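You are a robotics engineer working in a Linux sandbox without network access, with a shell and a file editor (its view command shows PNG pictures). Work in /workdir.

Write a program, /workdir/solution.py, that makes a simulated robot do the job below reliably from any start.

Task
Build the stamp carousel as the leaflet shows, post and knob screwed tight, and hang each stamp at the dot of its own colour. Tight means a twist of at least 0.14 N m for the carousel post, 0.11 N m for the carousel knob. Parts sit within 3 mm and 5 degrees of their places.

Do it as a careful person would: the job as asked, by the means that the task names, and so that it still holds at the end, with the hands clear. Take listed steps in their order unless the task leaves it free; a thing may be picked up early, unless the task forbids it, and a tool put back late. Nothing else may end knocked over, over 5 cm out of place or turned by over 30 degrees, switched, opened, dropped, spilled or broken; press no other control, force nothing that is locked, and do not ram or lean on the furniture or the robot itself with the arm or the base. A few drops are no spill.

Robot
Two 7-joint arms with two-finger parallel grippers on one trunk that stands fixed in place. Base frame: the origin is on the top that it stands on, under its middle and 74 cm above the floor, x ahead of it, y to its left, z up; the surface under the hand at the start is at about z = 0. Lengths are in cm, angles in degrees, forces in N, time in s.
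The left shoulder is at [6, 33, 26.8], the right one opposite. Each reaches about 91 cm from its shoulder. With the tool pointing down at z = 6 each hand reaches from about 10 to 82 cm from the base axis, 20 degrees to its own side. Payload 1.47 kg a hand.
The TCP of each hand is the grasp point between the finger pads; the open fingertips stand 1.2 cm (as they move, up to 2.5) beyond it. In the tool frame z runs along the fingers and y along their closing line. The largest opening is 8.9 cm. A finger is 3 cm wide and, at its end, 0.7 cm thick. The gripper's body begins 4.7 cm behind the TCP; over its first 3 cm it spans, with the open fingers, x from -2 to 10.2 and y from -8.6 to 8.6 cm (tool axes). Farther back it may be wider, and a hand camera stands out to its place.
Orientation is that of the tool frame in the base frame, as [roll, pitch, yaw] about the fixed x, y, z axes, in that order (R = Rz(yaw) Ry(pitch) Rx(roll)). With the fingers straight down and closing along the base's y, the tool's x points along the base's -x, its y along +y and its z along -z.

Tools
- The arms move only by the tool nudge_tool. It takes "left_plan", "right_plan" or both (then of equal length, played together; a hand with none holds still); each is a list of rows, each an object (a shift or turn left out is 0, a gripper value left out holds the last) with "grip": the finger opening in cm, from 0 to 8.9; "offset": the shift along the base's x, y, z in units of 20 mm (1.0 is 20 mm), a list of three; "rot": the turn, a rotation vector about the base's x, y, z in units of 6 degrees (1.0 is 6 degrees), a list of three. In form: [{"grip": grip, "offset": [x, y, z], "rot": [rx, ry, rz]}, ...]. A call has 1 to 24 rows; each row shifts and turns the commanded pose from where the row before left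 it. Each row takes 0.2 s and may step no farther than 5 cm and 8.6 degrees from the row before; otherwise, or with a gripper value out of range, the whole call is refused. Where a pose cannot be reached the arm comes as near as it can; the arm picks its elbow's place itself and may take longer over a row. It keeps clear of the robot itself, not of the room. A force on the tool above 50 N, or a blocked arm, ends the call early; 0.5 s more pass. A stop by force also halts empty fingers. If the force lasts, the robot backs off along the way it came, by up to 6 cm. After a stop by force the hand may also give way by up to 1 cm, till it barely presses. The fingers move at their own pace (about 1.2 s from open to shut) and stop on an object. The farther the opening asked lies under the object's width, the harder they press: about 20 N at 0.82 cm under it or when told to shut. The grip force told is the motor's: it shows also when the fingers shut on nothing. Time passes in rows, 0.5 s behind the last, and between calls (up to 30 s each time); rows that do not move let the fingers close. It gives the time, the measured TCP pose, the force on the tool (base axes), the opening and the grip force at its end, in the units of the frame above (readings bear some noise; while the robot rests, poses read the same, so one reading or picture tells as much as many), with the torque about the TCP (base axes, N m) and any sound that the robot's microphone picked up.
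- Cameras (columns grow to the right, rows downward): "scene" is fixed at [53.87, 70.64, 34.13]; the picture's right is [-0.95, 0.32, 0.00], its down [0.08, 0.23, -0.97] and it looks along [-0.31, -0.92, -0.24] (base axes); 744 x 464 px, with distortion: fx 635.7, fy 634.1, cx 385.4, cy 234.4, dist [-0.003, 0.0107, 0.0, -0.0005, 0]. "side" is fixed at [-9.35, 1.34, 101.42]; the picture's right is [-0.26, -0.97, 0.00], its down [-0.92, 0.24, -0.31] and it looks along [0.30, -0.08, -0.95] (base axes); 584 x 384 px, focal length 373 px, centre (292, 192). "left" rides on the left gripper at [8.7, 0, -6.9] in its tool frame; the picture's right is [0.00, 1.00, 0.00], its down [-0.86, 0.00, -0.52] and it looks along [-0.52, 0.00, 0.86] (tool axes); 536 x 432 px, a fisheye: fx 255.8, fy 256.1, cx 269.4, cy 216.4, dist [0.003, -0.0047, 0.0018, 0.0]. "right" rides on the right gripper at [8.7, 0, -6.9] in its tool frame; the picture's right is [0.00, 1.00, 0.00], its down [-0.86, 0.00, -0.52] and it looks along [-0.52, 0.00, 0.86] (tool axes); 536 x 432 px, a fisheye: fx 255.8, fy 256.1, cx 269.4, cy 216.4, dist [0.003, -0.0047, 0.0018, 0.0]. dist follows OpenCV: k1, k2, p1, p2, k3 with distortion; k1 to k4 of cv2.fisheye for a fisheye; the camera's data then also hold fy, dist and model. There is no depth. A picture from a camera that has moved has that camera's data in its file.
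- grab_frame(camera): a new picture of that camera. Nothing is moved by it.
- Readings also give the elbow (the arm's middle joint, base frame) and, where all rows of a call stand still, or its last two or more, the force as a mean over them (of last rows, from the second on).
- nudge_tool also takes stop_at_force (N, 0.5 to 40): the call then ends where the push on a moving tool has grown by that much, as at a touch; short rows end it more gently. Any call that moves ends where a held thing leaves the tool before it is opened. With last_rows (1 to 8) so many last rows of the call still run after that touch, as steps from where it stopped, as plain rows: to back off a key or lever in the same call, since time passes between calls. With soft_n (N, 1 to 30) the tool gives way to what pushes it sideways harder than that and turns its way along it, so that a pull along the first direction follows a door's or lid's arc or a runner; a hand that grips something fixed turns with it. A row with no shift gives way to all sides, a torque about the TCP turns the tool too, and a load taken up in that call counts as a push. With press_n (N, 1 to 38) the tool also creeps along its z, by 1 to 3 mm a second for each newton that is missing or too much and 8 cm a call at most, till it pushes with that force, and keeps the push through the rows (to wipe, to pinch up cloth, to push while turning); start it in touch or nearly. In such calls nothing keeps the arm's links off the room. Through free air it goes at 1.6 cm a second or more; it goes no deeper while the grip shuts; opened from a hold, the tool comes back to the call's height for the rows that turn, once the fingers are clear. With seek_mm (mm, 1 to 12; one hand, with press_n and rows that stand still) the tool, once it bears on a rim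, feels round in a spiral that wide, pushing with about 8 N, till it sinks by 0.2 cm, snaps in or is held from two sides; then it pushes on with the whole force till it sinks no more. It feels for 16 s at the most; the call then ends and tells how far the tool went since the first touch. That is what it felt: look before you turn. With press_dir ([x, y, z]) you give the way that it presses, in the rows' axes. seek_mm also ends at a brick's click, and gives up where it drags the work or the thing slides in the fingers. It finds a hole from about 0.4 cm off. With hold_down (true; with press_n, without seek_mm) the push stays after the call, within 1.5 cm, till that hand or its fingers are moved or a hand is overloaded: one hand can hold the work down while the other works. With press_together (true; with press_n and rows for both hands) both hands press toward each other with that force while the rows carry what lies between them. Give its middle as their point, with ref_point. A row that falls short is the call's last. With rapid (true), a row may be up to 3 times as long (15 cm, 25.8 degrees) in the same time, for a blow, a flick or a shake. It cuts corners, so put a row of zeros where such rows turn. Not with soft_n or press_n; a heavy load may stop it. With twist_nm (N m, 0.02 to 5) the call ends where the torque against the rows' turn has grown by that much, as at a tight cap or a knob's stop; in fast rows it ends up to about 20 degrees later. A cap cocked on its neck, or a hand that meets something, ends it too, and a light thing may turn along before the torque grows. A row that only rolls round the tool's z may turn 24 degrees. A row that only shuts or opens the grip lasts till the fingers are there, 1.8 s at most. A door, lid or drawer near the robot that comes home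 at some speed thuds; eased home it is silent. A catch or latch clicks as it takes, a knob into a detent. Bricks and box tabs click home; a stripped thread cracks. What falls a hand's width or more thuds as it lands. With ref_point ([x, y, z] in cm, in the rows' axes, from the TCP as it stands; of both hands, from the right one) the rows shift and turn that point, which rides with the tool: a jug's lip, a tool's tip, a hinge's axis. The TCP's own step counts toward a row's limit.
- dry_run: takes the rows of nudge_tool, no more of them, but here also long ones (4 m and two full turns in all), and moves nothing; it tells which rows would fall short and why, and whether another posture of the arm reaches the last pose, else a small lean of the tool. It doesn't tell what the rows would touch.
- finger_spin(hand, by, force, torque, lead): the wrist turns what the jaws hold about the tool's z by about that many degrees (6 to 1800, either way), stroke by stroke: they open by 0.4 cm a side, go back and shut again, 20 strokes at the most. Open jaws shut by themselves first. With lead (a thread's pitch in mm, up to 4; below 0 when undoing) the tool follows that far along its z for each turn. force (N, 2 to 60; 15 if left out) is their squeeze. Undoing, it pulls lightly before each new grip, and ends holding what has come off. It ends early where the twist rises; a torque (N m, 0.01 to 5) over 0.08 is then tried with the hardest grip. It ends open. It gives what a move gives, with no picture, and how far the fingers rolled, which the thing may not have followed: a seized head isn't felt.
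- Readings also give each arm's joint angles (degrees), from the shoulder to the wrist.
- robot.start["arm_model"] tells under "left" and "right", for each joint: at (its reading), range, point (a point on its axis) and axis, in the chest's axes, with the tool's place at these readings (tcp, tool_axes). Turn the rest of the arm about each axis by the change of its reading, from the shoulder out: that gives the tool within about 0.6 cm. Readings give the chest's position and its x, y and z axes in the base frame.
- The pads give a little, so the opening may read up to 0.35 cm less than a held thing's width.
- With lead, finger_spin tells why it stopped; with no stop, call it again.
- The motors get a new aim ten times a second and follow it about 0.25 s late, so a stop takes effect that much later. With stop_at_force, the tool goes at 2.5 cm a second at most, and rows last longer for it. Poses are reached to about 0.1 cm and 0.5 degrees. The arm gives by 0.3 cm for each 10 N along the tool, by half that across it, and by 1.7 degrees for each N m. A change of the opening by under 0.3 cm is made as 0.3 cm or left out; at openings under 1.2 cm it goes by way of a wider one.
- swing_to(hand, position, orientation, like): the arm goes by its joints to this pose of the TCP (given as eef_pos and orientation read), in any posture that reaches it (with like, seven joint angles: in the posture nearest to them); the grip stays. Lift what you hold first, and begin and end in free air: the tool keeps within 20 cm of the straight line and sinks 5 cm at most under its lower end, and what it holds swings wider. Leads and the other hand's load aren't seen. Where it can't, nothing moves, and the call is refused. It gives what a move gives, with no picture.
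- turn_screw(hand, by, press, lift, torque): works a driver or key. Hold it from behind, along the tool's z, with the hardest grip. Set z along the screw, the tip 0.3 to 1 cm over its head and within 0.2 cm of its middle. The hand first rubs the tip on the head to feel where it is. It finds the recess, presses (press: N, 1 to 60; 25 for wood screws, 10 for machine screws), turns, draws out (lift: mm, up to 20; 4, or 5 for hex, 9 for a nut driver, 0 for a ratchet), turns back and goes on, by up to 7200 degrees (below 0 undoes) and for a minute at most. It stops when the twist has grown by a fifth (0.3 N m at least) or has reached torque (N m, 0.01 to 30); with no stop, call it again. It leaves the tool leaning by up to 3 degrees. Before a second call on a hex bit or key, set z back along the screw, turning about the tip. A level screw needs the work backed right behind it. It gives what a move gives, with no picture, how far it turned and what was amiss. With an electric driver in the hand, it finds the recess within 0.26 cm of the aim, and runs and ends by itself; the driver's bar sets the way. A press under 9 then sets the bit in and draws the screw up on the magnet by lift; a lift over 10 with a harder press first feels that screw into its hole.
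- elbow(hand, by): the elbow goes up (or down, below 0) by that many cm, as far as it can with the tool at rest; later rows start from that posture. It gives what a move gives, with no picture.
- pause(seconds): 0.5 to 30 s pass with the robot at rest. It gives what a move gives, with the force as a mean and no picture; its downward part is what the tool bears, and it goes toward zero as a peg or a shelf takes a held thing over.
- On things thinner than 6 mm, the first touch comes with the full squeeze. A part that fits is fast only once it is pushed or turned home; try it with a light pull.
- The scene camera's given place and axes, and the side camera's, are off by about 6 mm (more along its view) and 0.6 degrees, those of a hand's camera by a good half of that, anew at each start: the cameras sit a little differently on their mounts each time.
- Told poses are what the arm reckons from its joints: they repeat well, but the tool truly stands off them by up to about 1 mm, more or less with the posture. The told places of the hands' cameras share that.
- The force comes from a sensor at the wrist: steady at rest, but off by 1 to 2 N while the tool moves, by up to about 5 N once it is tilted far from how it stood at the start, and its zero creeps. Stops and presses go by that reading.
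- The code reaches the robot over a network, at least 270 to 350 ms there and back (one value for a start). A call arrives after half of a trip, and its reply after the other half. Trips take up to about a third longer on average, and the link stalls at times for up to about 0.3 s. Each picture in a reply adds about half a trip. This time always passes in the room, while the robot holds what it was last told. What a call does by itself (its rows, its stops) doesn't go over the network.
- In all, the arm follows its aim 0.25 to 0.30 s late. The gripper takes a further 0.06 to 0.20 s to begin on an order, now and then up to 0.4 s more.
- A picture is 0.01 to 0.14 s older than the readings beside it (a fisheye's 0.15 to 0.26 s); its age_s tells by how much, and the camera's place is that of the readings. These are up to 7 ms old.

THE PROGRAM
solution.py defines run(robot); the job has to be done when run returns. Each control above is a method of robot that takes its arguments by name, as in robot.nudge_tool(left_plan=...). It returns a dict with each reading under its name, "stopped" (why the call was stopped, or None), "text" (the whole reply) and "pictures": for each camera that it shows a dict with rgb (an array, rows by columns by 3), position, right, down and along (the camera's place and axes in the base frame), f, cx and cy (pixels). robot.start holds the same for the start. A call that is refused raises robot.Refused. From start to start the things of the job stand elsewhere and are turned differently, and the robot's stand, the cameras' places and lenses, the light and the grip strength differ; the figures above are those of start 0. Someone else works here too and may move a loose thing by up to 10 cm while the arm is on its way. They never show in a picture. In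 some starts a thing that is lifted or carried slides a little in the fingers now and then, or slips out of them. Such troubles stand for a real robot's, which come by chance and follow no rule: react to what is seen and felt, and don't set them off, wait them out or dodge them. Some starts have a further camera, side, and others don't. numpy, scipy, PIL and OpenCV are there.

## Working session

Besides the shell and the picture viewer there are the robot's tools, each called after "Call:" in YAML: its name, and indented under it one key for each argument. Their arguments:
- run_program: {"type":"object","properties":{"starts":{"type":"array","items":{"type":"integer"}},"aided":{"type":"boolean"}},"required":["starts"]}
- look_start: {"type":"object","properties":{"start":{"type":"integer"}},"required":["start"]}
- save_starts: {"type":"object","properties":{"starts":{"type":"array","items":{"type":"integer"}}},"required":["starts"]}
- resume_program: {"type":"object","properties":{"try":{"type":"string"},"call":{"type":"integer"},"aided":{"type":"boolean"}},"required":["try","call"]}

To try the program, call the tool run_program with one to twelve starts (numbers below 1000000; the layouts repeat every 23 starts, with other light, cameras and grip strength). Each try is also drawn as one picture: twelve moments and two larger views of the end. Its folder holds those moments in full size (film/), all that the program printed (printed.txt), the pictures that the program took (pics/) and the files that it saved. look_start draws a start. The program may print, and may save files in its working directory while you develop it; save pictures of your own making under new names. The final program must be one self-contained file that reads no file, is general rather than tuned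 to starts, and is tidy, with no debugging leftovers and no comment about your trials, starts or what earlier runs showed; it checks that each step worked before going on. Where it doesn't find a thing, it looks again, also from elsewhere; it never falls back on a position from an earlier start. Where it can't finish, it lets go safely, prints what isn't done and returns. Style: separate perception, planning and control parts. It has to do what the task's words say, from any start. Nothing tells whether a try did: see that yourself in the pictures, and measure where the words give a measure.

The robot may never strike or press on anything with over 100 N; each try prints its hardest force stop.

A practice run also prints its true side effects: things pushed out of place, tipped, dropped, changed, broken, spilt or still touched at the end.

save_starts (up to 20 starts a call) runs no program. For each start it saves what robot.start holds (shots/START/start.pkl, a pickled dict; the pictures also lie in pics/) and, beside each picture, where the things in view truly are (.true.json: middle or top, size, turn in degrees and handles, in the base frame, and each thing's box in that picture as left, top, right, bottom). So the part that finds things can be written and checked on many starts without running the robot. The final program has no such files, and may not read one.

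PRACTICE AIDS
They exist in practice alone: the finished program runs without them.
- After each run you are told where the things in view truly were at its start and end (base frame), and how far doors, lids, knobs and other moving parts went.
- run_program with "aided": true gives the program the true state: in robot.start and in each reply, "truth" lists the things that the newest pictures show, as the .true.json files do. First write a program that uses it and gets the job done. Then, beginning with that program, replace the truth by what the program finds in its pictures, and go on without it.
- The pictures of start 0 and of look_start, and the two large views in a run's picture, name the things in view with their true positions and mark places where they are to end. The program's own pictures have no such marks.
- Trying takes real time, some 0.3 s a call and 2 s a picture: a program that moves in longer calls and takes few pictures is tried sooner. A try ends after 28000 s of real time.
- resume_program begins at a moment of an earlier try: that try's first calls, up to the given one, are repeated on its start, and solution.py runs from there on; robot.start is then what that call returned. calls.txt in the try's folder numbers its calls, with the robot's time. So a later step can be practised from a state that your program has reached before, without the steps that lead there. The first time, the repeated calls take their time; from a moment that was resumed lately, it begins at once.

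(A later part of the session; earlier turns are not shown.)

```bash
cd /workdir && cat src/54_grasp.py src/60_arm.py src/62_hand.py
```

```text
def tool_rotation(camera_side, lean=0.0):
    """Fingers down with the camera toward that azimuth; a positive lean lifts the camera."""
    return turn(UP, camera_side - 180) @ turn((0, 1, 0), lean) @ TOOL_DOWN


def view_options(point, distance, sides, lean):
    """Tool poses that have the point in the middle of the picture, from one of the sides or near it."""
    sight = CAMERA_AT + distance * turn((0, -1, 0), CAMERA_LEAN) @ UP
    return [(abs(aside) / 30 + abs(tip) / 15, [Pose(point - rot @ sight, rot)], None)
            for side in sides for aside in (0, -25, 25, -50, 50) for tip in (0, 15)
            for rot in [tool_rotation(side + aside, lean + tip)]]


def opening_for(width):
    return width + 1.7


@dataclass(frozen=True, eq=False)
class Grasp:
    """A way to hold a part: the tool's pose in the part's frame, the part's width there, and the
    shifts by which the part is then brought clear."""
    pose: Pose
    width: float
    cost: float = 0.0
    exit: tuple = ()

    def approach(self, thing):
        """Tool poses from above the neighbours, where the camera sees the thing, in to the grasp."""
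        grip = thing.pose @ self.pose
        top = max(thing.hull[:, 2].max() + 3.5, 9.5)
        back = (top - grip((0, 0, fingertip(opening_for(self.width))))[2]) / max(-grip.axis[2], 0.3)
        return [grip.shifted(-min(back, 10.0) * grip.axis), grip]

    def path(self, thing):
        above, grip = self.approach(thing)
        return [above, grip, *(grip.shifted(shift) for shift in self.exit)]


def grasp_at(thing, handle, side, lean, cost):
    """The grasp by a handle, kept above its floor; side and lean are in the part's frame."""
    rot, up = tool_rotation(side, lean), thing.pose.rot[2]
    up = unit(up - (up @ rot[:, 1]) * rot[:, 1])
    edge, depth = handle.on_pads
    pose = Pose(handle.height * UP - rot @ (-edge * up @ rot[:, 0], 0, depth), rot)
    corners = pose([(x, y * (handle.width / 2 + 1), fingertip(handle.width)) for x in (-1.5, 1.5) for y in (-1, 1)])
    too_low = max(0.3 - thing.pose(corners)[:, 2].min(), thing.stands * (handle.floor - corners[:, 2].min()), 0)
    return Grasp(pose.shifted(too_low * up), handle.width, cost)


def grasps(thing, handle):
    """The ways to take a thing by a handle. One that lies is best taken aslant, so that it can be stood up."""
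    if thing.stands:
        half = 1 / 60 if thing.shape in DISC_OF else 0
        return [grasp_at(thing, handle, side, lean, abs(lean - handle.leans[0]) / 15 + half * abs(wrap(side, 180)))
                for side in handle.sides for lean in handle.leans]
    return [grasp_at(thing, handle, side, lean, max(abs(lean), 180 - tool.tilt) / 15 + 8 * abs(tool.rot[2, 1]))
            for side in handle.sides for lean in range(-180, 180, 15)
            for tool in [thing.pose @ Pose(np.zeros(3), tool_rotation(side, lean))]
            if tool.tilt > 115 and abs(tool.rot[2, 1]) < 0.3]


def exits(thing, obstacles, post):
    """Shifts that bring a thing clear: straight up, or else first to a side, best away from the post."""
    def room(points):
        return np.minimum.reduce([obstacles.to_things(points), obstacles.to_room(points), obstacles.to_robot(points)])

    def is_free(shifts):
        way = np.array([pose(thing.hull) for pose, _ in walk([UPRIGHT, *map(Pose, shifts)], 0.4)])
        core = thing.pose(np.linspace(0, thing.shape.height, 16)[:, None] * UP) + shifts[-1]
        return (room(way) > room(thing.hull).clip(None, 0.3) - 0.15).all() and room(core).min() > 0.6

    rise, away = max(8.0 - thing.hull[:, 2].min(), 1.0), azimuth(thing.middle - post)
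    upward = [((rise + more) * UP,) for more in (0, 6, 12)]
    sideways = [(first * UP, first * UP + aside, max(rise, first) * UP + aside)
                for aside in 5 * heading(away + np.array([0, 45, -45, 90, -90, 135, -135, 180]))
                for first in (3, 0.8, 0.3)]
    return [*itertools.islice(filter(is_free, upward), 1), *filter(is_free, sideways)] or upward[:1]


# A route is a list of poses of the held part: the first is where it is measured, the last its place.

BESIDE = {POST: 6.5, LARGE_DISC: 9.2, SPACER: 2.1, SMALL_DISC: 0.0, KNOB: 2.6}


def stack_routes(bench, shape):
    """Down over the foot's stud or the post, from beside it so that the camera sees the tip."""
    seat = bench.seat(shape)
    places = [seat @ Pose.upright(0, 0, yaw=yaw) for yaw in ([0] if shape is SMALL_DISC else range(0, 360, 20))]
    return [[place.shifted((TIP[shape] + rise - SEAT[shape]) * UP) for rise in (3.2, 2.6)] + [place]
            for place in places]


def hanging_routes(bench, stamp):
    """Down outside the fork, in along its slot, and round so far that the two discs line up."""
    disc, seat = DISC_OF[stamp], bench.seat(stamp)
    seat = Pose.upright(*seat.pos, seat.yaw)
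    outside = seat.shifted((disc.reach - disc.seat + 1.7) * seat.rot[:, 0] + UP)
    lag = wrap(bench.seat(disc).yaw - bench.things[disc].pose.yaw) if disc is SMALL_DISC else 0.0
    place = seat.turned(turn(UP, np.clip(lag, -20, 20)), bench.things[disc].pose.pos)
    return [[outside.shifted(4.0 * UP), outside, seat.shifted(UP), place.shifted(UP), place]]


def free_spots(bench, obstacles, near, radius, count=3):
    """Places on the table with that much room, away from the carousel and not far from the given point."""
    points = grid(np.arange(14, 47, 2.0), bench.room.walls[0].point[1] + np.arange(10, 72, 2.0)).reshape(-1, 3)
    room = np.minimum.reduce([obstacles.to_things(points + 1.5 * UP), obstacles.to_room(points) - 3,
                              obstacles.to_robot(points + 5 * UP) - 5, norm(points - bench.seat(POST).pos) - 12])
    cramped = (radius + 6 - room).clip(0) + (22 - norm(points - RIGHT_FLANGE)).clip(0) / 3
    cost, spots = np.where(room > radius + 1, cramped + norm(points - near) / 25, np.inf), []
    while len(spots) < count and np.isfinite(cost).any():
        spots.append(points[cost.argmin()])
        cost[norm(points - spots[-1]) < 7] = np.inf
    return spots


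def table_routes(spots, shape, rests):
    """Down onto one of the spots, to rest there in one of the given ways."""
    spins = range(0, 360, 180 if shape.period else 90)
    rests = [rest @ Pose.upright(0, 0, yaw=spin) for rest in rests for spin in (spins if rest.tilt else [0])]
    centred = [rest.shifted(-rest(shape.height / 2 * UP) * (1, 1, 0)) for rest in rests]
    return [[place.shifted(8.0 * UP), place] for spot in spots for rest in centred
            for yaw in range(0, 360, 45) for place in [Pose.upright(*spot, yaw) @ rest]]


def tool_path(route, hold, shape):
    """The tool's poses along a route, given the held part's pose in the tool's frame."""
    path = [pose @ hold.inverse() for pose in route]
    if shape in SEAT and len(route) > 2:
        path[0] = path[0].shifted(-BESIDE[shape] * heading(path[0].yaw))
    return path


def route_is_free(route, shape, obstacles):
    points = np.array([pose(shape.hull) for pose, _ in walk(route, 1.0)])
    return min(obstacles.to_things(points).min(), obstacles.to_room(points).min()) > 0.4


def plan_place(planner, shape, hold, routes, now, enough=4):
    """Choices for bringing a held part to its place; the tag is the number of the route."""
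    return planner.choices([(0.0, tool_path(route, hold, shape), k) for k, route in enumerate(routes)], now, enough)


def plan_pick(planner, thing, handle, ways_clear, routes, now):
    """Choices for taking a thing so that it can then go along one of the routes; the tag is the grasp."""
    def can_follow(grasp):
        return any(planner.tool_clearance(tool_path(route, grasp.pose.inverse(), thing.shape)) > 0 for route in routes)

    def with_exit(grasp):
        whole = (replace(grasp, exit=shifts, cost=grasp.cost + len(shifts) - 1) for shifts in ways_clear)
        return next((grasp for grasp in whole if planner.tool_clearance(grasp.path(thing)) > 0), None)

    open_grasps = [grasp for grasp in grasps(thing, handle) if planner.tool_clearance(grasp.path(thing)) > 0]
    options = [(grasp.cost, grasp.path(thing), grasp) for grasp in map(with_exit, filter(can_follow, open_grasps)) if grasp]
    while options:
        choices, onward = planner.choices(options, now), {}
        for _, posture, grasp in choices:
            if grasp not in onward:
                onward[grasp] = plan_place(planner, thing.shape, grasp.pose.inverse(), routes, posture, 1)
        good = [(cost + onward[grasp][0][0], posture, grasp) for cost, posture, grasp in choices if onward[grasp]]
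        if good or not choices:
            return sorted(good, key=lambda choice: choice[0])
        options = [option for option in options if option[2] not in onward]
    return []
# =============================================================================
# Control
# =============================================================================

class Dropped(Trouble):
    """The held part left the fingers."""


class Arm:
    """One arm: its latest readings, the pose that it was last told, and its plain moves."""
    ROW_SHIFT, ROW_TURN, MOST_ROWS = 2.0, 6.0, 24

    def __init__(self, robot, side):
        self.robot, self.side, self.reading = robot, side, robot.start
        self.chain = Chain(robot.start["arm_model"][side], np.array(robot.start["chest position"], float))
        self.aim = self.pose
        self.held_width, self.shunned = None, []

    def _read(self, name):
        return np.array(self.reading[f"{self.side}_{name}"], float)

    @property
    def pose(self):
        angles = Rotation.from_euler("xyz", self._read("orientation"), degrees=True)
        return Pose(self._read("eef_pos"), angles.as_matrix())

    @property
    def joints(self):
        return self._read("joint angles")

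    @property
    def gap(self):
        return round(float(self._read("finger_gap")), 1)

    @property
    def force(self):
        return self._read("contact_force")

    @property
    def moment(self):
        return self._read("moment")

    def spheres(self, hand=True):
        tool = hand_spheres(self.gap)
        links, centres = self.chain.bodies(self.joints, tool)
        links = np.column_stack([links[0], self.chain.spheres[:, 3]])
        if not hand:
            return links[self.chain.sphere_link < 6]
        return np.vstack([links, np.column_stack([centres[0], tool[:, 3]])])

    def _call(self, control, **arguments):
        """Run one control and return why it stopped, or an empty string."""
        self.reading = getattr(self.robot, control)(**arguments)
        stopped = self.reading["stopped"] or ""
        if self.held_width and (self.gap < self.held_width - 0.6 or "left the tool" in stopped):
            self.held_width, self.aim = None, self.pose
            raise Dropped("the part slipped out of the fingers")
        return stopped

    def _rows(self, rows, **options):
        return self._call("nudge_tool", **{f"{self.side}_plan": rows}, **options)

    def swing(self, posture, splits=3):
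        """Go to the posture by the joints and tell whether the robot would; a refused swing is cut in two."""
        start, goal = self.joints, self.chain.pose(posture)
        angles = Rotation.from_matrix(goal.rot).as_euler("xyz", degrees=True)
        try:
            stopped = self._call("swing_to", hand=self.side, position=goal.pos.tolist(),
                                 orientation=angles.tolist(), like=posture.tolist())
        except self.robot.Refused:
            return splits > 0 and self.swing((start + posture) / 2, splits - 1) and self.swing(posture, splits - 1)
        self.aim = self.pose if stopped else goal
        if stopped and "left the tool" not in stopped:
            raise Trouble(f"a swing ended early: {stopped}")
        return not stopped or self.swing(posture, splits)

    def move(self, goal, step=1.5, touch=None):
        """Go straight to the goal. With touch, stop at that force and tell whether it was felt."""
        start = self.aim
        shift, rotation = goal.pos - start.pos, rotvec(goal.rot @ start.rot.T)
        count = int(max(1, np.ceil(norm(shift) / step), np.ceil(norm(rotation) / self.ROW_TURN)))
        if count > self.MOST_ROWS:
            return self.move(start.toward(goal, 0.5), step, touch) or self.move(goal, step, touch)
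        row = {"offset": (shift / count / self.ROW_SHIFT).tolist(), "rot": (rotation / count / self.ROW_TURN).tolist()}
        stopped = self._rows([row] * count, **({"stop_at_force": touch} if touch else {}))
        self.aim = self.pose if stopped else goal
        if "left the tool" in stopped:
            return self.move(goal, step, touch)
        if "as was asked" in stopped:
            self.aim = start.toward(goal, np.clip((self.pose.pos - start.pos) @ shift / (shift @ shift + 1e-9), 0, 1))
        elif stopped or pose_distance(self.pose, goal) > 1.0:
            self.aim = self.pose
            self.shunned.append(goal)
            raise Trouble(f"a move ended early: {stopped or 'it fell short'}")
        return bool(stopped)

    def settle(self, goal, tolerance=0.05):
        """Go to the goal, and take out what is left between it and the tool's pose."""
        self.move(goal)
        for _ in range(2):
            if norm(goal.pos - self.pose.pos) > tolerance:
                self.move(self.aim.shifted(goal.pos - self.pose.pos))

    def seek(self, force):
        """Press down, feeling round for a hole, till the held part sinks no more."""
        self._rows([{}] * 2, press_n=force, press_dir=[0, 0, -1], seek_mm=3)
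        self.aim = self.pose

    def spin(self, angle, lead, torque):
        """Screw down what stands between the fingers. Tells whether it came to its seat, and at that torque."""
        stopped = self._call("finger_spin", hand=self.side, by=angle, lead=lead, torque=torque)
        self.aim = self.pose
        return bool(stopped) or self.reading["fingers rolled"] < angle / 3, "rose to the torque" in stopped

    def open(self, gap):
        self.held_width = None
        if abs(gap - self.gap) > 0.25:
            self._rows([{"grip": gap}])

    def shut(self):
        """Shut the fingers and return the width of what they hold."""
        self._rows([{"grip": 0.0}])
        return self.gap

    def frame(self):
        return self.robot.grab_frame(camera=self.side)["pictures"][self.side]

    def rest(self, seconds=0.5):
        self._call("pause", seconds=seconds)
class NoWay(Trouble):
    """The arm has no free way to do what is asked."""


class Missing(Trouble):
    """Something is not where it was last seen."""


class Hopeless(Trouble):
    """Trying again at once would not help."""


class Hand:
    """An arm with its camera and what it holds, moving among the things on the bench."""

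    def __init__(self, arm, other, bench):
        self.arm, self.other, self.bench = arm, other, bench
        self.mount, self.rng = Mount(), np.random.default_rng(0)
        self.home = np.array([36.0, 50.0 if arm.side == "left" else arm.pose.pos[1], 38.0])
        self._load, self.way_out = None, []

    @property
    def load(self):
        """What the fingers hold, in the tool's frame."""
        return self._load if self.arm.held_width else None

    def obstacles(self, ignoring=()):
        return Obstacles(self.bench, np.vstack([fixtures(), self.other.spheres()]), ignoring)

    def planner(self, gap=None, ignoring=(), loaded=False, ease=0.0):
        tool = hand_spheres(gap or self.arm.gap)
        if loaded and self.load:
            tool = np.vstack([tool, np.pad(self.load.hull, ((0, 0), (0, 1)), constant_values=0.4)])
        return Planner(self.arm.chain, self.obstacles(ignoring), tool, self.rng, ease, self.arm.shunned)

    def withdraw(self):
        """Back out of close quarters."""
        while self.way_out:
            self.arm.move(self.way_out.pop(), step=1.0)

    def go(self, choices, gap=None):
        """Swing to the best of the choices that there is a way to, and return its tag."""
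        self.withdraw()
        planner = self.planner(gap, loaded=True)
        for _, posture, tag in choices[:6]:
            way = planner.way(self.arm.joints, posture)
            if way and gap:
                self.arm.open(gap)
            if way and all(self.arm.swing(stop) for stop in way):
                return tag
        raise NoWay("the arm has no free way there")

    def park(self):
        self.withdraw()
        options = [(0.0, [Pose(self.home - (back, 0, 0), tool_rotation(side))], None)
                   for back in (6, 0) for side in (180, 225, 135)]
        self.go(self.planner(loaded=True).choices(options, self.arm.joints))

    def look(self):
        """Take a picture; what the hand holds is measured in it."""
        self.arm.rest()
        body = np.vstack([fixtures(), self.other.spheres(), self.arm.spheres(hand=False)])
        picture = Picture(self.arm.frame(), self.arm.pose, self.arm.gap, self.mount, body)
        if self.load:
            self._load = fit_in_hand(self.load, picture)
            picture.load = [self.load.at(picture.tool @ self.load.pose)]
        return picture

    def view(self, point, distance, sides, lean=5.0):
        """Look at a point from one of the sides."""
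        self.withdraw()
        self.go(self.planner(loaded=True).choices(view_options(point, distance, sides, lean), self.arm.joints, 2))
        return self.look()

    def peek(self):
        """If there is room, take a picture from a little aside, where the hand hides other things, and come back."""
        here, planner = self.arm.aim, self.planner(loaded=True, ease=0.4)
        for aside in heading(here.yaw + np.array([90, -90, 135, -135, 180, 45, -45])):
            there = here.shifted(5.5 * aside + 3.0 * UP)
            if planner.postures([here.toward(there, 0.2), there], self.arm.joints, 0):
                self.arm.move(there)
                picture = self.look()
                self.arm.move(here)
                return [picture]
        return []

    def close_on(self, thing, grasp):
        """Go in from above and shut the fingers on the thing."""
        above, grip = grasp.approach(thing)
        self.way_out = [above]
        self.arm.move(above.toward(grip, 0.25))
        if self.arm.move(grip, step=0.5, touch=6.0):
            raise Missing(f"the fingers met something on their way to the {thing.shape.name}")
        if abs(self.arm.shut() - grasp.width) > 0.45:
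            self.arm.open(opening_for(grasp.width))
            raise Missing(f"the fingers did not find the {thing.shape.name}")

    def take(self, thing, grasp):
        """Grip a thing and bring it clear; if it is stuck, leave it."""
        self.close_on(thing, grasp)
        grip = self.arm.aim
        self.bench.forget(thing.shape)
        self._load, self.arm.held_width = thing.at(grasp.pose.inverse()), self.arm.gap
        for shift in grasp.exit:
            self.way_out = [grip.shifted(shift + 3 * UP)]
            if self.arm.move(grip.shifted(shift), 1.0, 9.0):
                self.release(self.held())
                raise Missing(f"the {thing.shape.name} is stuck")
        self.way_out = []

    def bring(self, pose, step=1.5, touch=None):
        """Move the held part straight to the pose; with touch, tell whether it met something."""
        return self.arm.move(pose @ self.load.pose.inverse(), step, touch)

    def held(self):
        return self.load.at(self.arm.pose @ self.load.pose)

    def lower(self, height, step):
        """Let the held part down to that height, and tell whether it met something on the way."""
        drop = (self.arm.aim @ self.load.pose).pos[2] - height
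        return drop > 0 and self.arm.move(self.arm.aim.shifted(-drop * UP), step, 4.0)

    def is_caught(self):
        """Rock the held part just clear of what it rests on, and feel whether it is held from both sides."""
        middle, pushes = self.arm.aim.shifted(0.05 * UP), []
        side = unit(middle.rot[:, 1] * (1, 1, 0))
        self.arm.move(middle)
        for shift in (0.18, -0.18):
            self.arm.move(middle.shifted(shift * side))
            self.arm.rest()
            pushes.append(self.arm.force @ side)
        self.arm.move(middle)
        return pushes[1] - pushes[0] > 1.5

    def release(self, thing, mounted=False):
        """Let go of the held part, which now rests as the given thing."""
        grasp = Grasp(thing.pose.inverse() @ self.arm.aim, self.arm.gap)
        self.way_out = grasp.approach(thing)[:1]
        self.bench.put(thing, mounted)
        self.arm.open(opening_for(grasp.width))
```

```bash
cd /workdir && cat src/70_job.py
```

```text
# =============================================================================
# The job
# =============================================================================

# Where the survey looks: x, distance from the wall, and the side that the camera is on.
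SURVEY = [(28, 40, 90), (40, 40, 180), (36, 62, 180), (28, 60, -90), (16, 62, 0), (16, 40, 0),
          (18, 18, 20), (28, 18, 90), (40, 18, 160)]
STAMP_ORDER = {LARGE_DISC: (0, 4, 2, 6, 1, 5, 3, 7), SMALL_DISC: (0, 2, 1, 3)}
LEAD = {POST: 1.25, KNOB: 1.0}
TWIST = {POST: 0.21, KNOB: 0.16}
# Where a thread is felt for, from where it was seen: along the tool's x and along its closing line.
PROBES = [(0, 0), (0.25, 0), (-0.25, 0), (0, 0.2), (0, -0.2), (0.5, 0), (-0.5, 0), (0.25, 0.2), (-0.25, -0.2),
          (0.25, -0.2), (-0.25, 0.2), (0.75, 0), (-0.75, 0)]
# How near its place a stamp has to be seen, as a distance and an angle: when just hung, and later.
WELL_PLACED, STILL_PLACED = (0.2, 3.5), (0.26, 4.5)
ELBOW_ROOM = 12.5


class Builder:
    """Works through the leaflet with the right hand; the left one only fetches what the right can't get at."""
    ATTEMPTS = 8

    def __init__(self, robot):
        right, left = Arm(robot, "right"), Arm(robot, "left")
        self.bench = Bench(Room.around(right.spheres()))
        self.right, self.left = Hand(right, left, self.bench), Hand(left, right, self.bench)
        self.hand, self.tight, self.stale = self.left, set(), True

    @property
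    def arm(self):
        return self.hand.arm

    # ---- The course of the job

    def build(self):
        self.bench.note_wall([self.right.look()])
        self.attempt("make room round the foot", self.make_room)
        self.fasten(POST)
        self.attempt("put the large disc on", self.stack, LARGE_DISC)
        self.fill(LARGE_DISC)
        self.attempt("put the spacer on", self.stack, SPACER)
        self.attempt("put the small disc on", self.stack, SMALL_DISC)
        self.fasten(KNOB)
        self.fill(SMALL_DISC, LARGE_DISC)

    def attempt(self, what, step, *arguments):
        """Do a step, and after any trouble back out, take stock if need be, and try again, at times with a new grip."""
        for number in range(self.ATTEMPTS):
            try:
                self.work_with(self.right)
                if number in (2, 4, 6):
                    self.empty_hand()
                return step(*arguments)
            except Trouble as trouble:
                print(f"Trying to {what}: {trouble}.")
                self.stale |= isinstance(trouble, (Missing, Dropped))
                if isinstance(trouble, Hopeless):
                    break
        raise Trouble(f"could not {what}")

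    def work_with(self, hand):
        """Make this the working hand; the other one is emptied and taken out of the way."""
        if hand is not self.hand:
            self.empty_hand()
            self.hand.park()
            self.hand = hand

    def fasten(self, shape):
        self.attempt(f"put the {shape.name} on", self.stack, shape)
        self.attempt(f"screw the {shape.name} tight", self.screw, shape)

    def fill(self, *discs):
        """Hang the stamps crosswise, so that the carousel stays in balance, till all are seen in place."""
        stamps = [disc.stamps[k] for disc in discs for k in STAMP_ORDER[disc]]
        for _ in range(3):
            for stamp in stamps:
                if not self.bench.sits_well(stamp, *STILL_PLACED):
                    with contextlib.suppress(Trouble):
                        self.attempt(f"hang the {stamp.name}", self.hang, stamp)
            self.attempt("inspect the stamps", self.inspect, discs)
            if all(self.bench.sits_well(stamp, *STILL_PLACED) for stamp in stamps):
                return
        raise Trouble("not all stamps would go to their places")

    def undone(self):
        missing = [shape for shape in SEAT if shape not in self.bench.mounted]
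        missing += [stamp for stamp in DISC_OF if not self.bench.sits_well(stamp, *STILL_PLACED)]
        return ([f"{shape.name} not in place" for shape in missing]
                + [f"{shape.name} not tight" for shape in TWIST if shape not in self.tight])

    def finish(self):
        """Put down what the hand still holds, and take the hand away."""
        self.attempt("put a part down", self.empty_hand)
        self.attempt("take the hand away", self.right.park)

    # ---- Looking

    def survey(self, distance, aside):
        pictures = []
        for x, from_wall, side in SURVEY:
            point = np.array([x, self.bench.room.walls[0].point[1] + from_wall, 0.0])
            try:
                pictures.append(self.hand.view(point, distance, [side + aside]))
            except NoWay:
                continue
            if not self.bench.calibrated and len(pictures) > 1:
                self.bench.note_wall(pictures)
        if len(pictures) < 3:
            raise NoWay("the camera can't be brought over the table")
        return pictures

    def locate(self, shape):
        """Where the thing is. After a surprise the table is surveyed, from other sides if need be."""
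        pictures = []
        for distance, aside in ((38, 0), (32, 90), (30, -90)):
            if self.stale or shape not in self.bench.things or FOOT not in self.bench.things:
                pictures += self.survey(distance, aside)
                self.bench.take_stock(pictures, self.hand.load and self.hand.load.shape)
                self.stale = False
        if shape not in self.bench.things or FOOT not in self.bench.things:
            raise Hopeless(f"the {(shape if shape not in self.bench.things else FOOT).name} is nowhere to be seen")
        return self.bench.things[shape]

    def read_label(self, stamp):
        """Look at a stamp's faces till it is plain which one has the label."""
        for distance in (20, 24, 17):
            thing = self.locate(stamp)
            if thing.label < 0.3:
                sides = thing.pose.yaw + np.array([0, 180]) if abs(thing.pose.rot[2, 0]) < 0.7 else range(0, 360, 90)
                if not self.bench.refit(stamp, [self.hand.view(thing.pose(UP), distance, sides, -10)]):
                    raise Missing(f"the {stamp.name} is no longer in its place")

    def follow_carousel(self, pictures, disc=None):
        """Bring the carousel's pose up to date from pictures taken near it."""
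        refit = self.bench.refit_carousel
        if not (refit(pictures, disc) or refit(pictures + self.hand.peek(), disc)):
            raise Missing("the carousel is no longer in its place")

    def check_mounted(self, shape, pictures):
        """Measure a part on the carousel; if the pictures don't show it there, it is lost."""
        is_disc = shape in STAMP_ORDER
        if not is_disc:
            self.follow_carousel(pictures, DISC_OF.get(shape))
        if not (self.bench.refit_carousel(pictures, shape) if is_disc else self.bench.refit_mounted(shape, pictures)):
            self.bench.forget(shape)
            raise Missing(f"the {shape.name} is not on the carousel")

    def views_round(self, point, distance, sides, lean):
        """Pictures of a point from those of the sides that the camera can get to."""
        pictures = []
        for side in sides:
            with contextlib.suppress(NoWay):
                pictures.append(self.hand.view(point, distance, [side], lean))
        return pictures

    def inspect(self, discs):
        """Look at the hanging stamps from all round."""
        self.empty_hand()
        middle = self.locate(FOOT).pose((0, 0, np.mean([SEAT[disc] for disc in discs]) - 1.5))
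        pictures = self.views_round(middle, 23, range(0, 360, 60), -15)
        for disc in discs:
            self.follow_carousel(pictures, disc)
            for stamp in self.bench.mounted.intersection(disc.stamps):
                if not self.bench.refit_mounted(stamp, pictures):
                    self.bench.forget(stamp)

    # ---- Carrying

    def reach_for(self, shape, plan):
        """Bring the open hand over the thing and check its place. Returns the thing and the grasp."""
        for _ in range(3):
            fresh = self.stale
            before = self.locate(shape)
            self.hand.withdraw()
            choices = plan(before)
            grasp = self.hand.go(choices, opening_for(choices[0][2].width) if choices else None)
            pictures = [self.hand.look()]
            if shape in self.bench.mounted:
                self.follow_carousel(pictures, DISC_OF.get(shape))
                there = shape not in DISC_OF or self.bench.refit_mounted(shape, pictures)
            else:
                there = self.bench.refit(shape, pictures)
            gone = [] if fresh else self.bench.gone(pictures[0]) if there else [shape]
            if gone:
                raise Missing(f"the {gone[0].name} is no longer in its place")
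            if pose_distance(before.pose, self.bench.things[shape].pose) < 1.2:
                return self.bench.things[shape], grasp
        raise Trouble(f"the {shape.name} does not stay in its place")

    def pick(self, shape, routes):
        """Take a part in a way that suits one of the routes that the function gives."""
        def plan(thing):
            ways_clear = exits(thing, self.hand.obstacles([shape]), self.bench.things[FOOT].pose.pos)
            free = self.free(shape, routes())
            plans = (plan_pick(self.hand.planner(opening_for(handle.width), [shape]), thing, handle,
                               ways_clear, free, self.arm.joints) for handle in thing.handles)
            return next(filter(None, plans), [])

        self.hand.take(*self.reach_for(shape, plan))

    def free(self, shape, routes):
        obstacles = self.hand.obstacles([shape, FOOT, *self.bench.mounted])
        return [route for route in routes if route_is_free(route, shape, obstacles)]

    def carry(self, routes, follow):
        """Bring the held part to the start of a route and measure it there. Returns the route."""
        hand, shape = self.hand, self.hand.load.shape
        for _ in range(3):
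            self.locate(FOOT)
            hand.withdraw()
            planner, options = hand.planner(opening_for(self.arm.gap), ease=0.4), self.free(shape, routes())
            route = options[hand.go(plan_place(planner, shape, hand.load.pose, options, self.arm.joints))]
            start = self.arm.aim
            follow([hand.look()])
            route = min(routes(), key=lambda other: pose_distance(other[-1], route[-1]))
            if pose_distance(tool_path(route, hand.load.pose, shape)[0], start) < 2.5:
                hand.way_out = [start]
                return route
        raise Trouble(f"the {shape.name} or its place does not keep still")

    def fetch(self, shape, routes, follow):
        """Get the part to the start of a route. If there is no way, prepare for a better grip."""
        if self.hand.load and self.hand.load.shape is not shape:
            self.empty_hand()
        try:
            if not self.hand.load:
                if shape in DISC_OF:
                    self.read_label(shape)
                self.pick(shape, routes)
            return self.carry(routes, follow)
        except NoWay:
            self.set_aside(shape)
            self.make_room()
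            raise

    def set_aside(self, shape):
        """Move a part to a free spot of the table, with the left hand if the right can't take it."""
        moved = self.move_to_free_spot(shape)
        if not moved and not self.hand.load:
            self.work_with(self.left)
            moved = self.move_to_free_spot(shape)
            self.work_with(self.right)
        if not moved:
            raise Hopeless(f"the {shape.name} can't be moved to a free spot")

    def move_to_free_spot(self, shape):
        """Put a part down in the open, upright or else lying, and tell whether the hand had a way to."""
        def check(pictures):
            if self.bench.gone(pictures[0]):
                raise Missing("something near the free spot has moved")

        hand = self.hand
        near = (hand.held() if hand.load else self.locate(shape)).middle * (1, 1, 0)
        for rests, size in (([UPRIGHT], shape.radius), (shape.falls, shape.height / 2 + 1)):
            spots = free_spots(self.bench, hand.obstacles([shape]), near, max(size, 2.5))
            routes = functools.partial(table_routes, spots, shape, rests)
            with contextlib.suppress(NoWay):
                if not hand.load:
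                    self.pick(shape, routes)
                place = self.carry(routes, check)[-1]
                if hand.bring(place.shifted(1.5 * UP), 0.5, 5.0):
                    raise Missing("the free spot is taken")
                hand.bring(place.shifted(-0.3 * UP), 0.08, 2.5)
                hand.release(hand.load.at(place))
                return True
        return False

    def empty_hand(self):
        if self.hand.load:
            self.set_aside(self.hand.load.shape)

    def make_room(self):
        """Move the parts that stand where the carousel and the hand will need the room."""
        self.empty_hand()
        centre = self.locate(FOOT).pose.pos
        for shape in self.bench.loose():
            if shape not in (POST, LARGE_DISC) and norm((self.locate(shape).middle - centre)[:2]) < ELBOW_ROOM:
                self.set_aside(shape)

    # ---- The stack

    def stack(self, shape):
        """Put a part down over the stud or the post, as far as it goes without turning."""
        hand = self.hand
        self.locate(FOOT)
        if shape in self.bench.mounted:
            return
        _, entry, seat = self.fetch(shape, lambda: stack_routes(self.bench, shape), self.follow_carousel)
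        self.arm.settle(entry @ hand.load.pose.inverse())
        hand.way_out.append(self.arm.aim)
        if not (self.catch_thread(shape) if shape in LEAD else self.slip_over(shape)):
            raise Trouble(f"the {shape.name} does not go down to its seat")
        hand.release(hand.load.at(seat), mounted=True)
        if shape not in LEAD:
            hand.withdraw()
            self.check_mounted(shape, [hand.look()])

    def slip_over(self, shape):
        """Lower a part along the post, slowly at its tip and at the end, and tell whether it came to its seat."""
        seat, before = SEAT[shape], np.inf
        for _ in range(4):
            for height, step in ((TIP[shape] - 1.5, 0.12), (seat + 0.9, 0.4), (seat - 0.4, 0.1)):
                if self.hand.lower(height, step):
                    break
            height = self.hand.held().pose.pos[2]
            if height < seat + 0.3 or before - 0.1 < height < seat + 1.0:
                return True
            before = height
            self.arm.seek(6.0)
        return False

    def catch_thread(self, shape):
        """Set a part on its thread, at one place after another till it is felt to be caught."""
        entry, height = self.arm.aim, 0.0
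        for offset in PROBES:
            self.arm.settle(entry.shifted(turn(UP, azimuth(entry.rot[:, 1]) - 90) @ (*offset, height)))
            bears = self.hand.lower(SEAT[shape] - 0.6, 0.08)
            if bears and self.hand.held().pose.pos[2] > TIP[shape] + 0.4:
                bears = self.hand.lower(SEAT[shape] - 0.6, 0.08)
            if bears and self.hand.is_caught():
                return True
            self.arm.move(self.arm.aim.shifted(1.3 * UP))
            height = self.arm.aim.pos[2] - entry.pos[2]
        return False

    def screw(self, shape):
        """Spin a part down its thread from above; what the rod can't take of the twist goes in by the collar."""
        def from_above(thing):
            upright = [grasp for grasp in grasps(thing, shape.handle) if grasp.pose.tilt > 179]
            return self.plan_grip(thing, upright, lambda grip: [])

        if self.arm.aim.tilt < 177 or norm((self.arm.aim.pos - self.bench.seat(shape).pos)[:2]) > 0.25:
            self.hand.close_on(*self.reach_for(shape, from_above))
        for _ in range(6):
            seated, tight = self.arm.spin(900, LEAD[shape], TWIST[shape])
            self.hand.way_out = [self.arm.aim.shifted(9.0 * UP)]
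            if seated:
                break
        if not (tight and shape is KNOB):
            self.wrench(shape, COLLAR if shape is POST else shape.handle)
        self.tight.add(shape)

    def plan_grip(self, thing, grasps_, onward):
        planner = self.hand.planner(opening_for(grasps_[0].width), [thing.shape])
        options = [(grasp.cost, path + onward(path[-1]), grasp) for grasp in grasps_ for path in [grasp.path(thing)]]
        return planner.choices(options, self.arm.joints)

    def wrench(self, shape, handle):
        """Turn a part clockwise in small steps till the wrist feels the wanted twist."""
        def swept(grip, angle):
            return grip.turned(turn(UP, -angle), self.bench.seat(shape).pos)

        def twist():
            lever = (self.arm.pose.pos - self.bench.seat(shape).pos) / 100
            return (self.arm.moment - idle_moment + np.cross(lever, self.arm.force - idle_force))[2]

        def onward(grip):
            return [swept(grip, 12), swept(grip, 24), swept(grip, 24).shifted(-7 * swept(grip, 24).axis)]

        for _ in range(4):
            thing, grasp = self.reach_for(shape, lambda thing: self.plan_grip(thing, grasps(thing, handle), onward))
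            idle_moment, idle_force = self.arm.moment, self.arm.force
            self.hand.close_on(thing, grasp)
            for _ in range(12):
                self.arm.move(swept(self.arm.aim, 2.0))
                self.hand.way_out = [self.arm.aim.shifted(-7 * self.arm.aim.axis)]
                self.arm.rest()
                reached = twist() >= TWIST[shape]
                if reached:
                    break
            self.arm.open(opening_for(grasp.width))
            if reached:
                return
        raise Trouble(f"the {shape.name} does not take the twist")

    # ---- The stamps

    def hang(self, stamp):
        """Slide a stamp into the fork with its colour and check how it hangs, in doubt from two sides."""
        self.locate(FOOT)
        if self.bench.sits_well(stamp, *WELL_PLACED):
            return
        self.slide(self.fetch(stamp, lambda: hanging_routes(self.bench, stamp),
                              lambda pictures: self.follow_carousel(pictures, DISC_OF[stamp])))
        self.hand.withdraw()
        pictures, seat = [self.hand.look()], self.bench.seat(stamp)
        self.follow_carousel(pictures, DISC_OF[stamp])
        if not (self.bench.refit_mounted(stamp, pictures) and self.bench.sits_well(stamp, *WELL_PLACED)):
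            self.check_mounted(stamp, pictures + self.views_round(seat(3 * UP), 17, seat.yaw + np.array([-35, 35]), -15))
        if not self.bench.sits_well(stamp, *WELL_PLACED):
            raise Trouble(f"the {stamp.name} hangs off its place")

    def slide(self, route):
        """Take the held stamp along the route, feeling for anything in the way, and leave it at its end."""
        hand = self.hand
        for pose in route[1:-1]:
            if pose_distance(pose @ hand.load.pose.inverse(), self.arm.aim) > 0.05:
                hand.way_out.append(self.arm.aim)
                if hand.bring(pose, 0.4, 3.5) and hand.bring(pose, 0.2, 3.5):
                    raise Trouble(f"the {hand.load.shape.name} met something on its way in")
        for step in (0.2, 0.1):
            if not hand.bring(route[-1], step, 3.5) or hand.held().pose.pos[2] < route[-1].pos[2] + 0.5 - step:
                return hand.release(hand.load.at(route[-1]), mounted=True)
        raise Trouble(f"the {hand.load.shape.name} does not go down into its fork")


def run(robot):
    builder = Builder(robot)
    for part in (builder.build, builder.finish):
        try:
            part()
        except Trouble as trouble:
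            print(f"Stopping: {trouble}.")
    undone = builder.undone()
    print("Not done: " + ", ".join(undone) + "." if undone else "The carousel is built and all stamps hang.")
```

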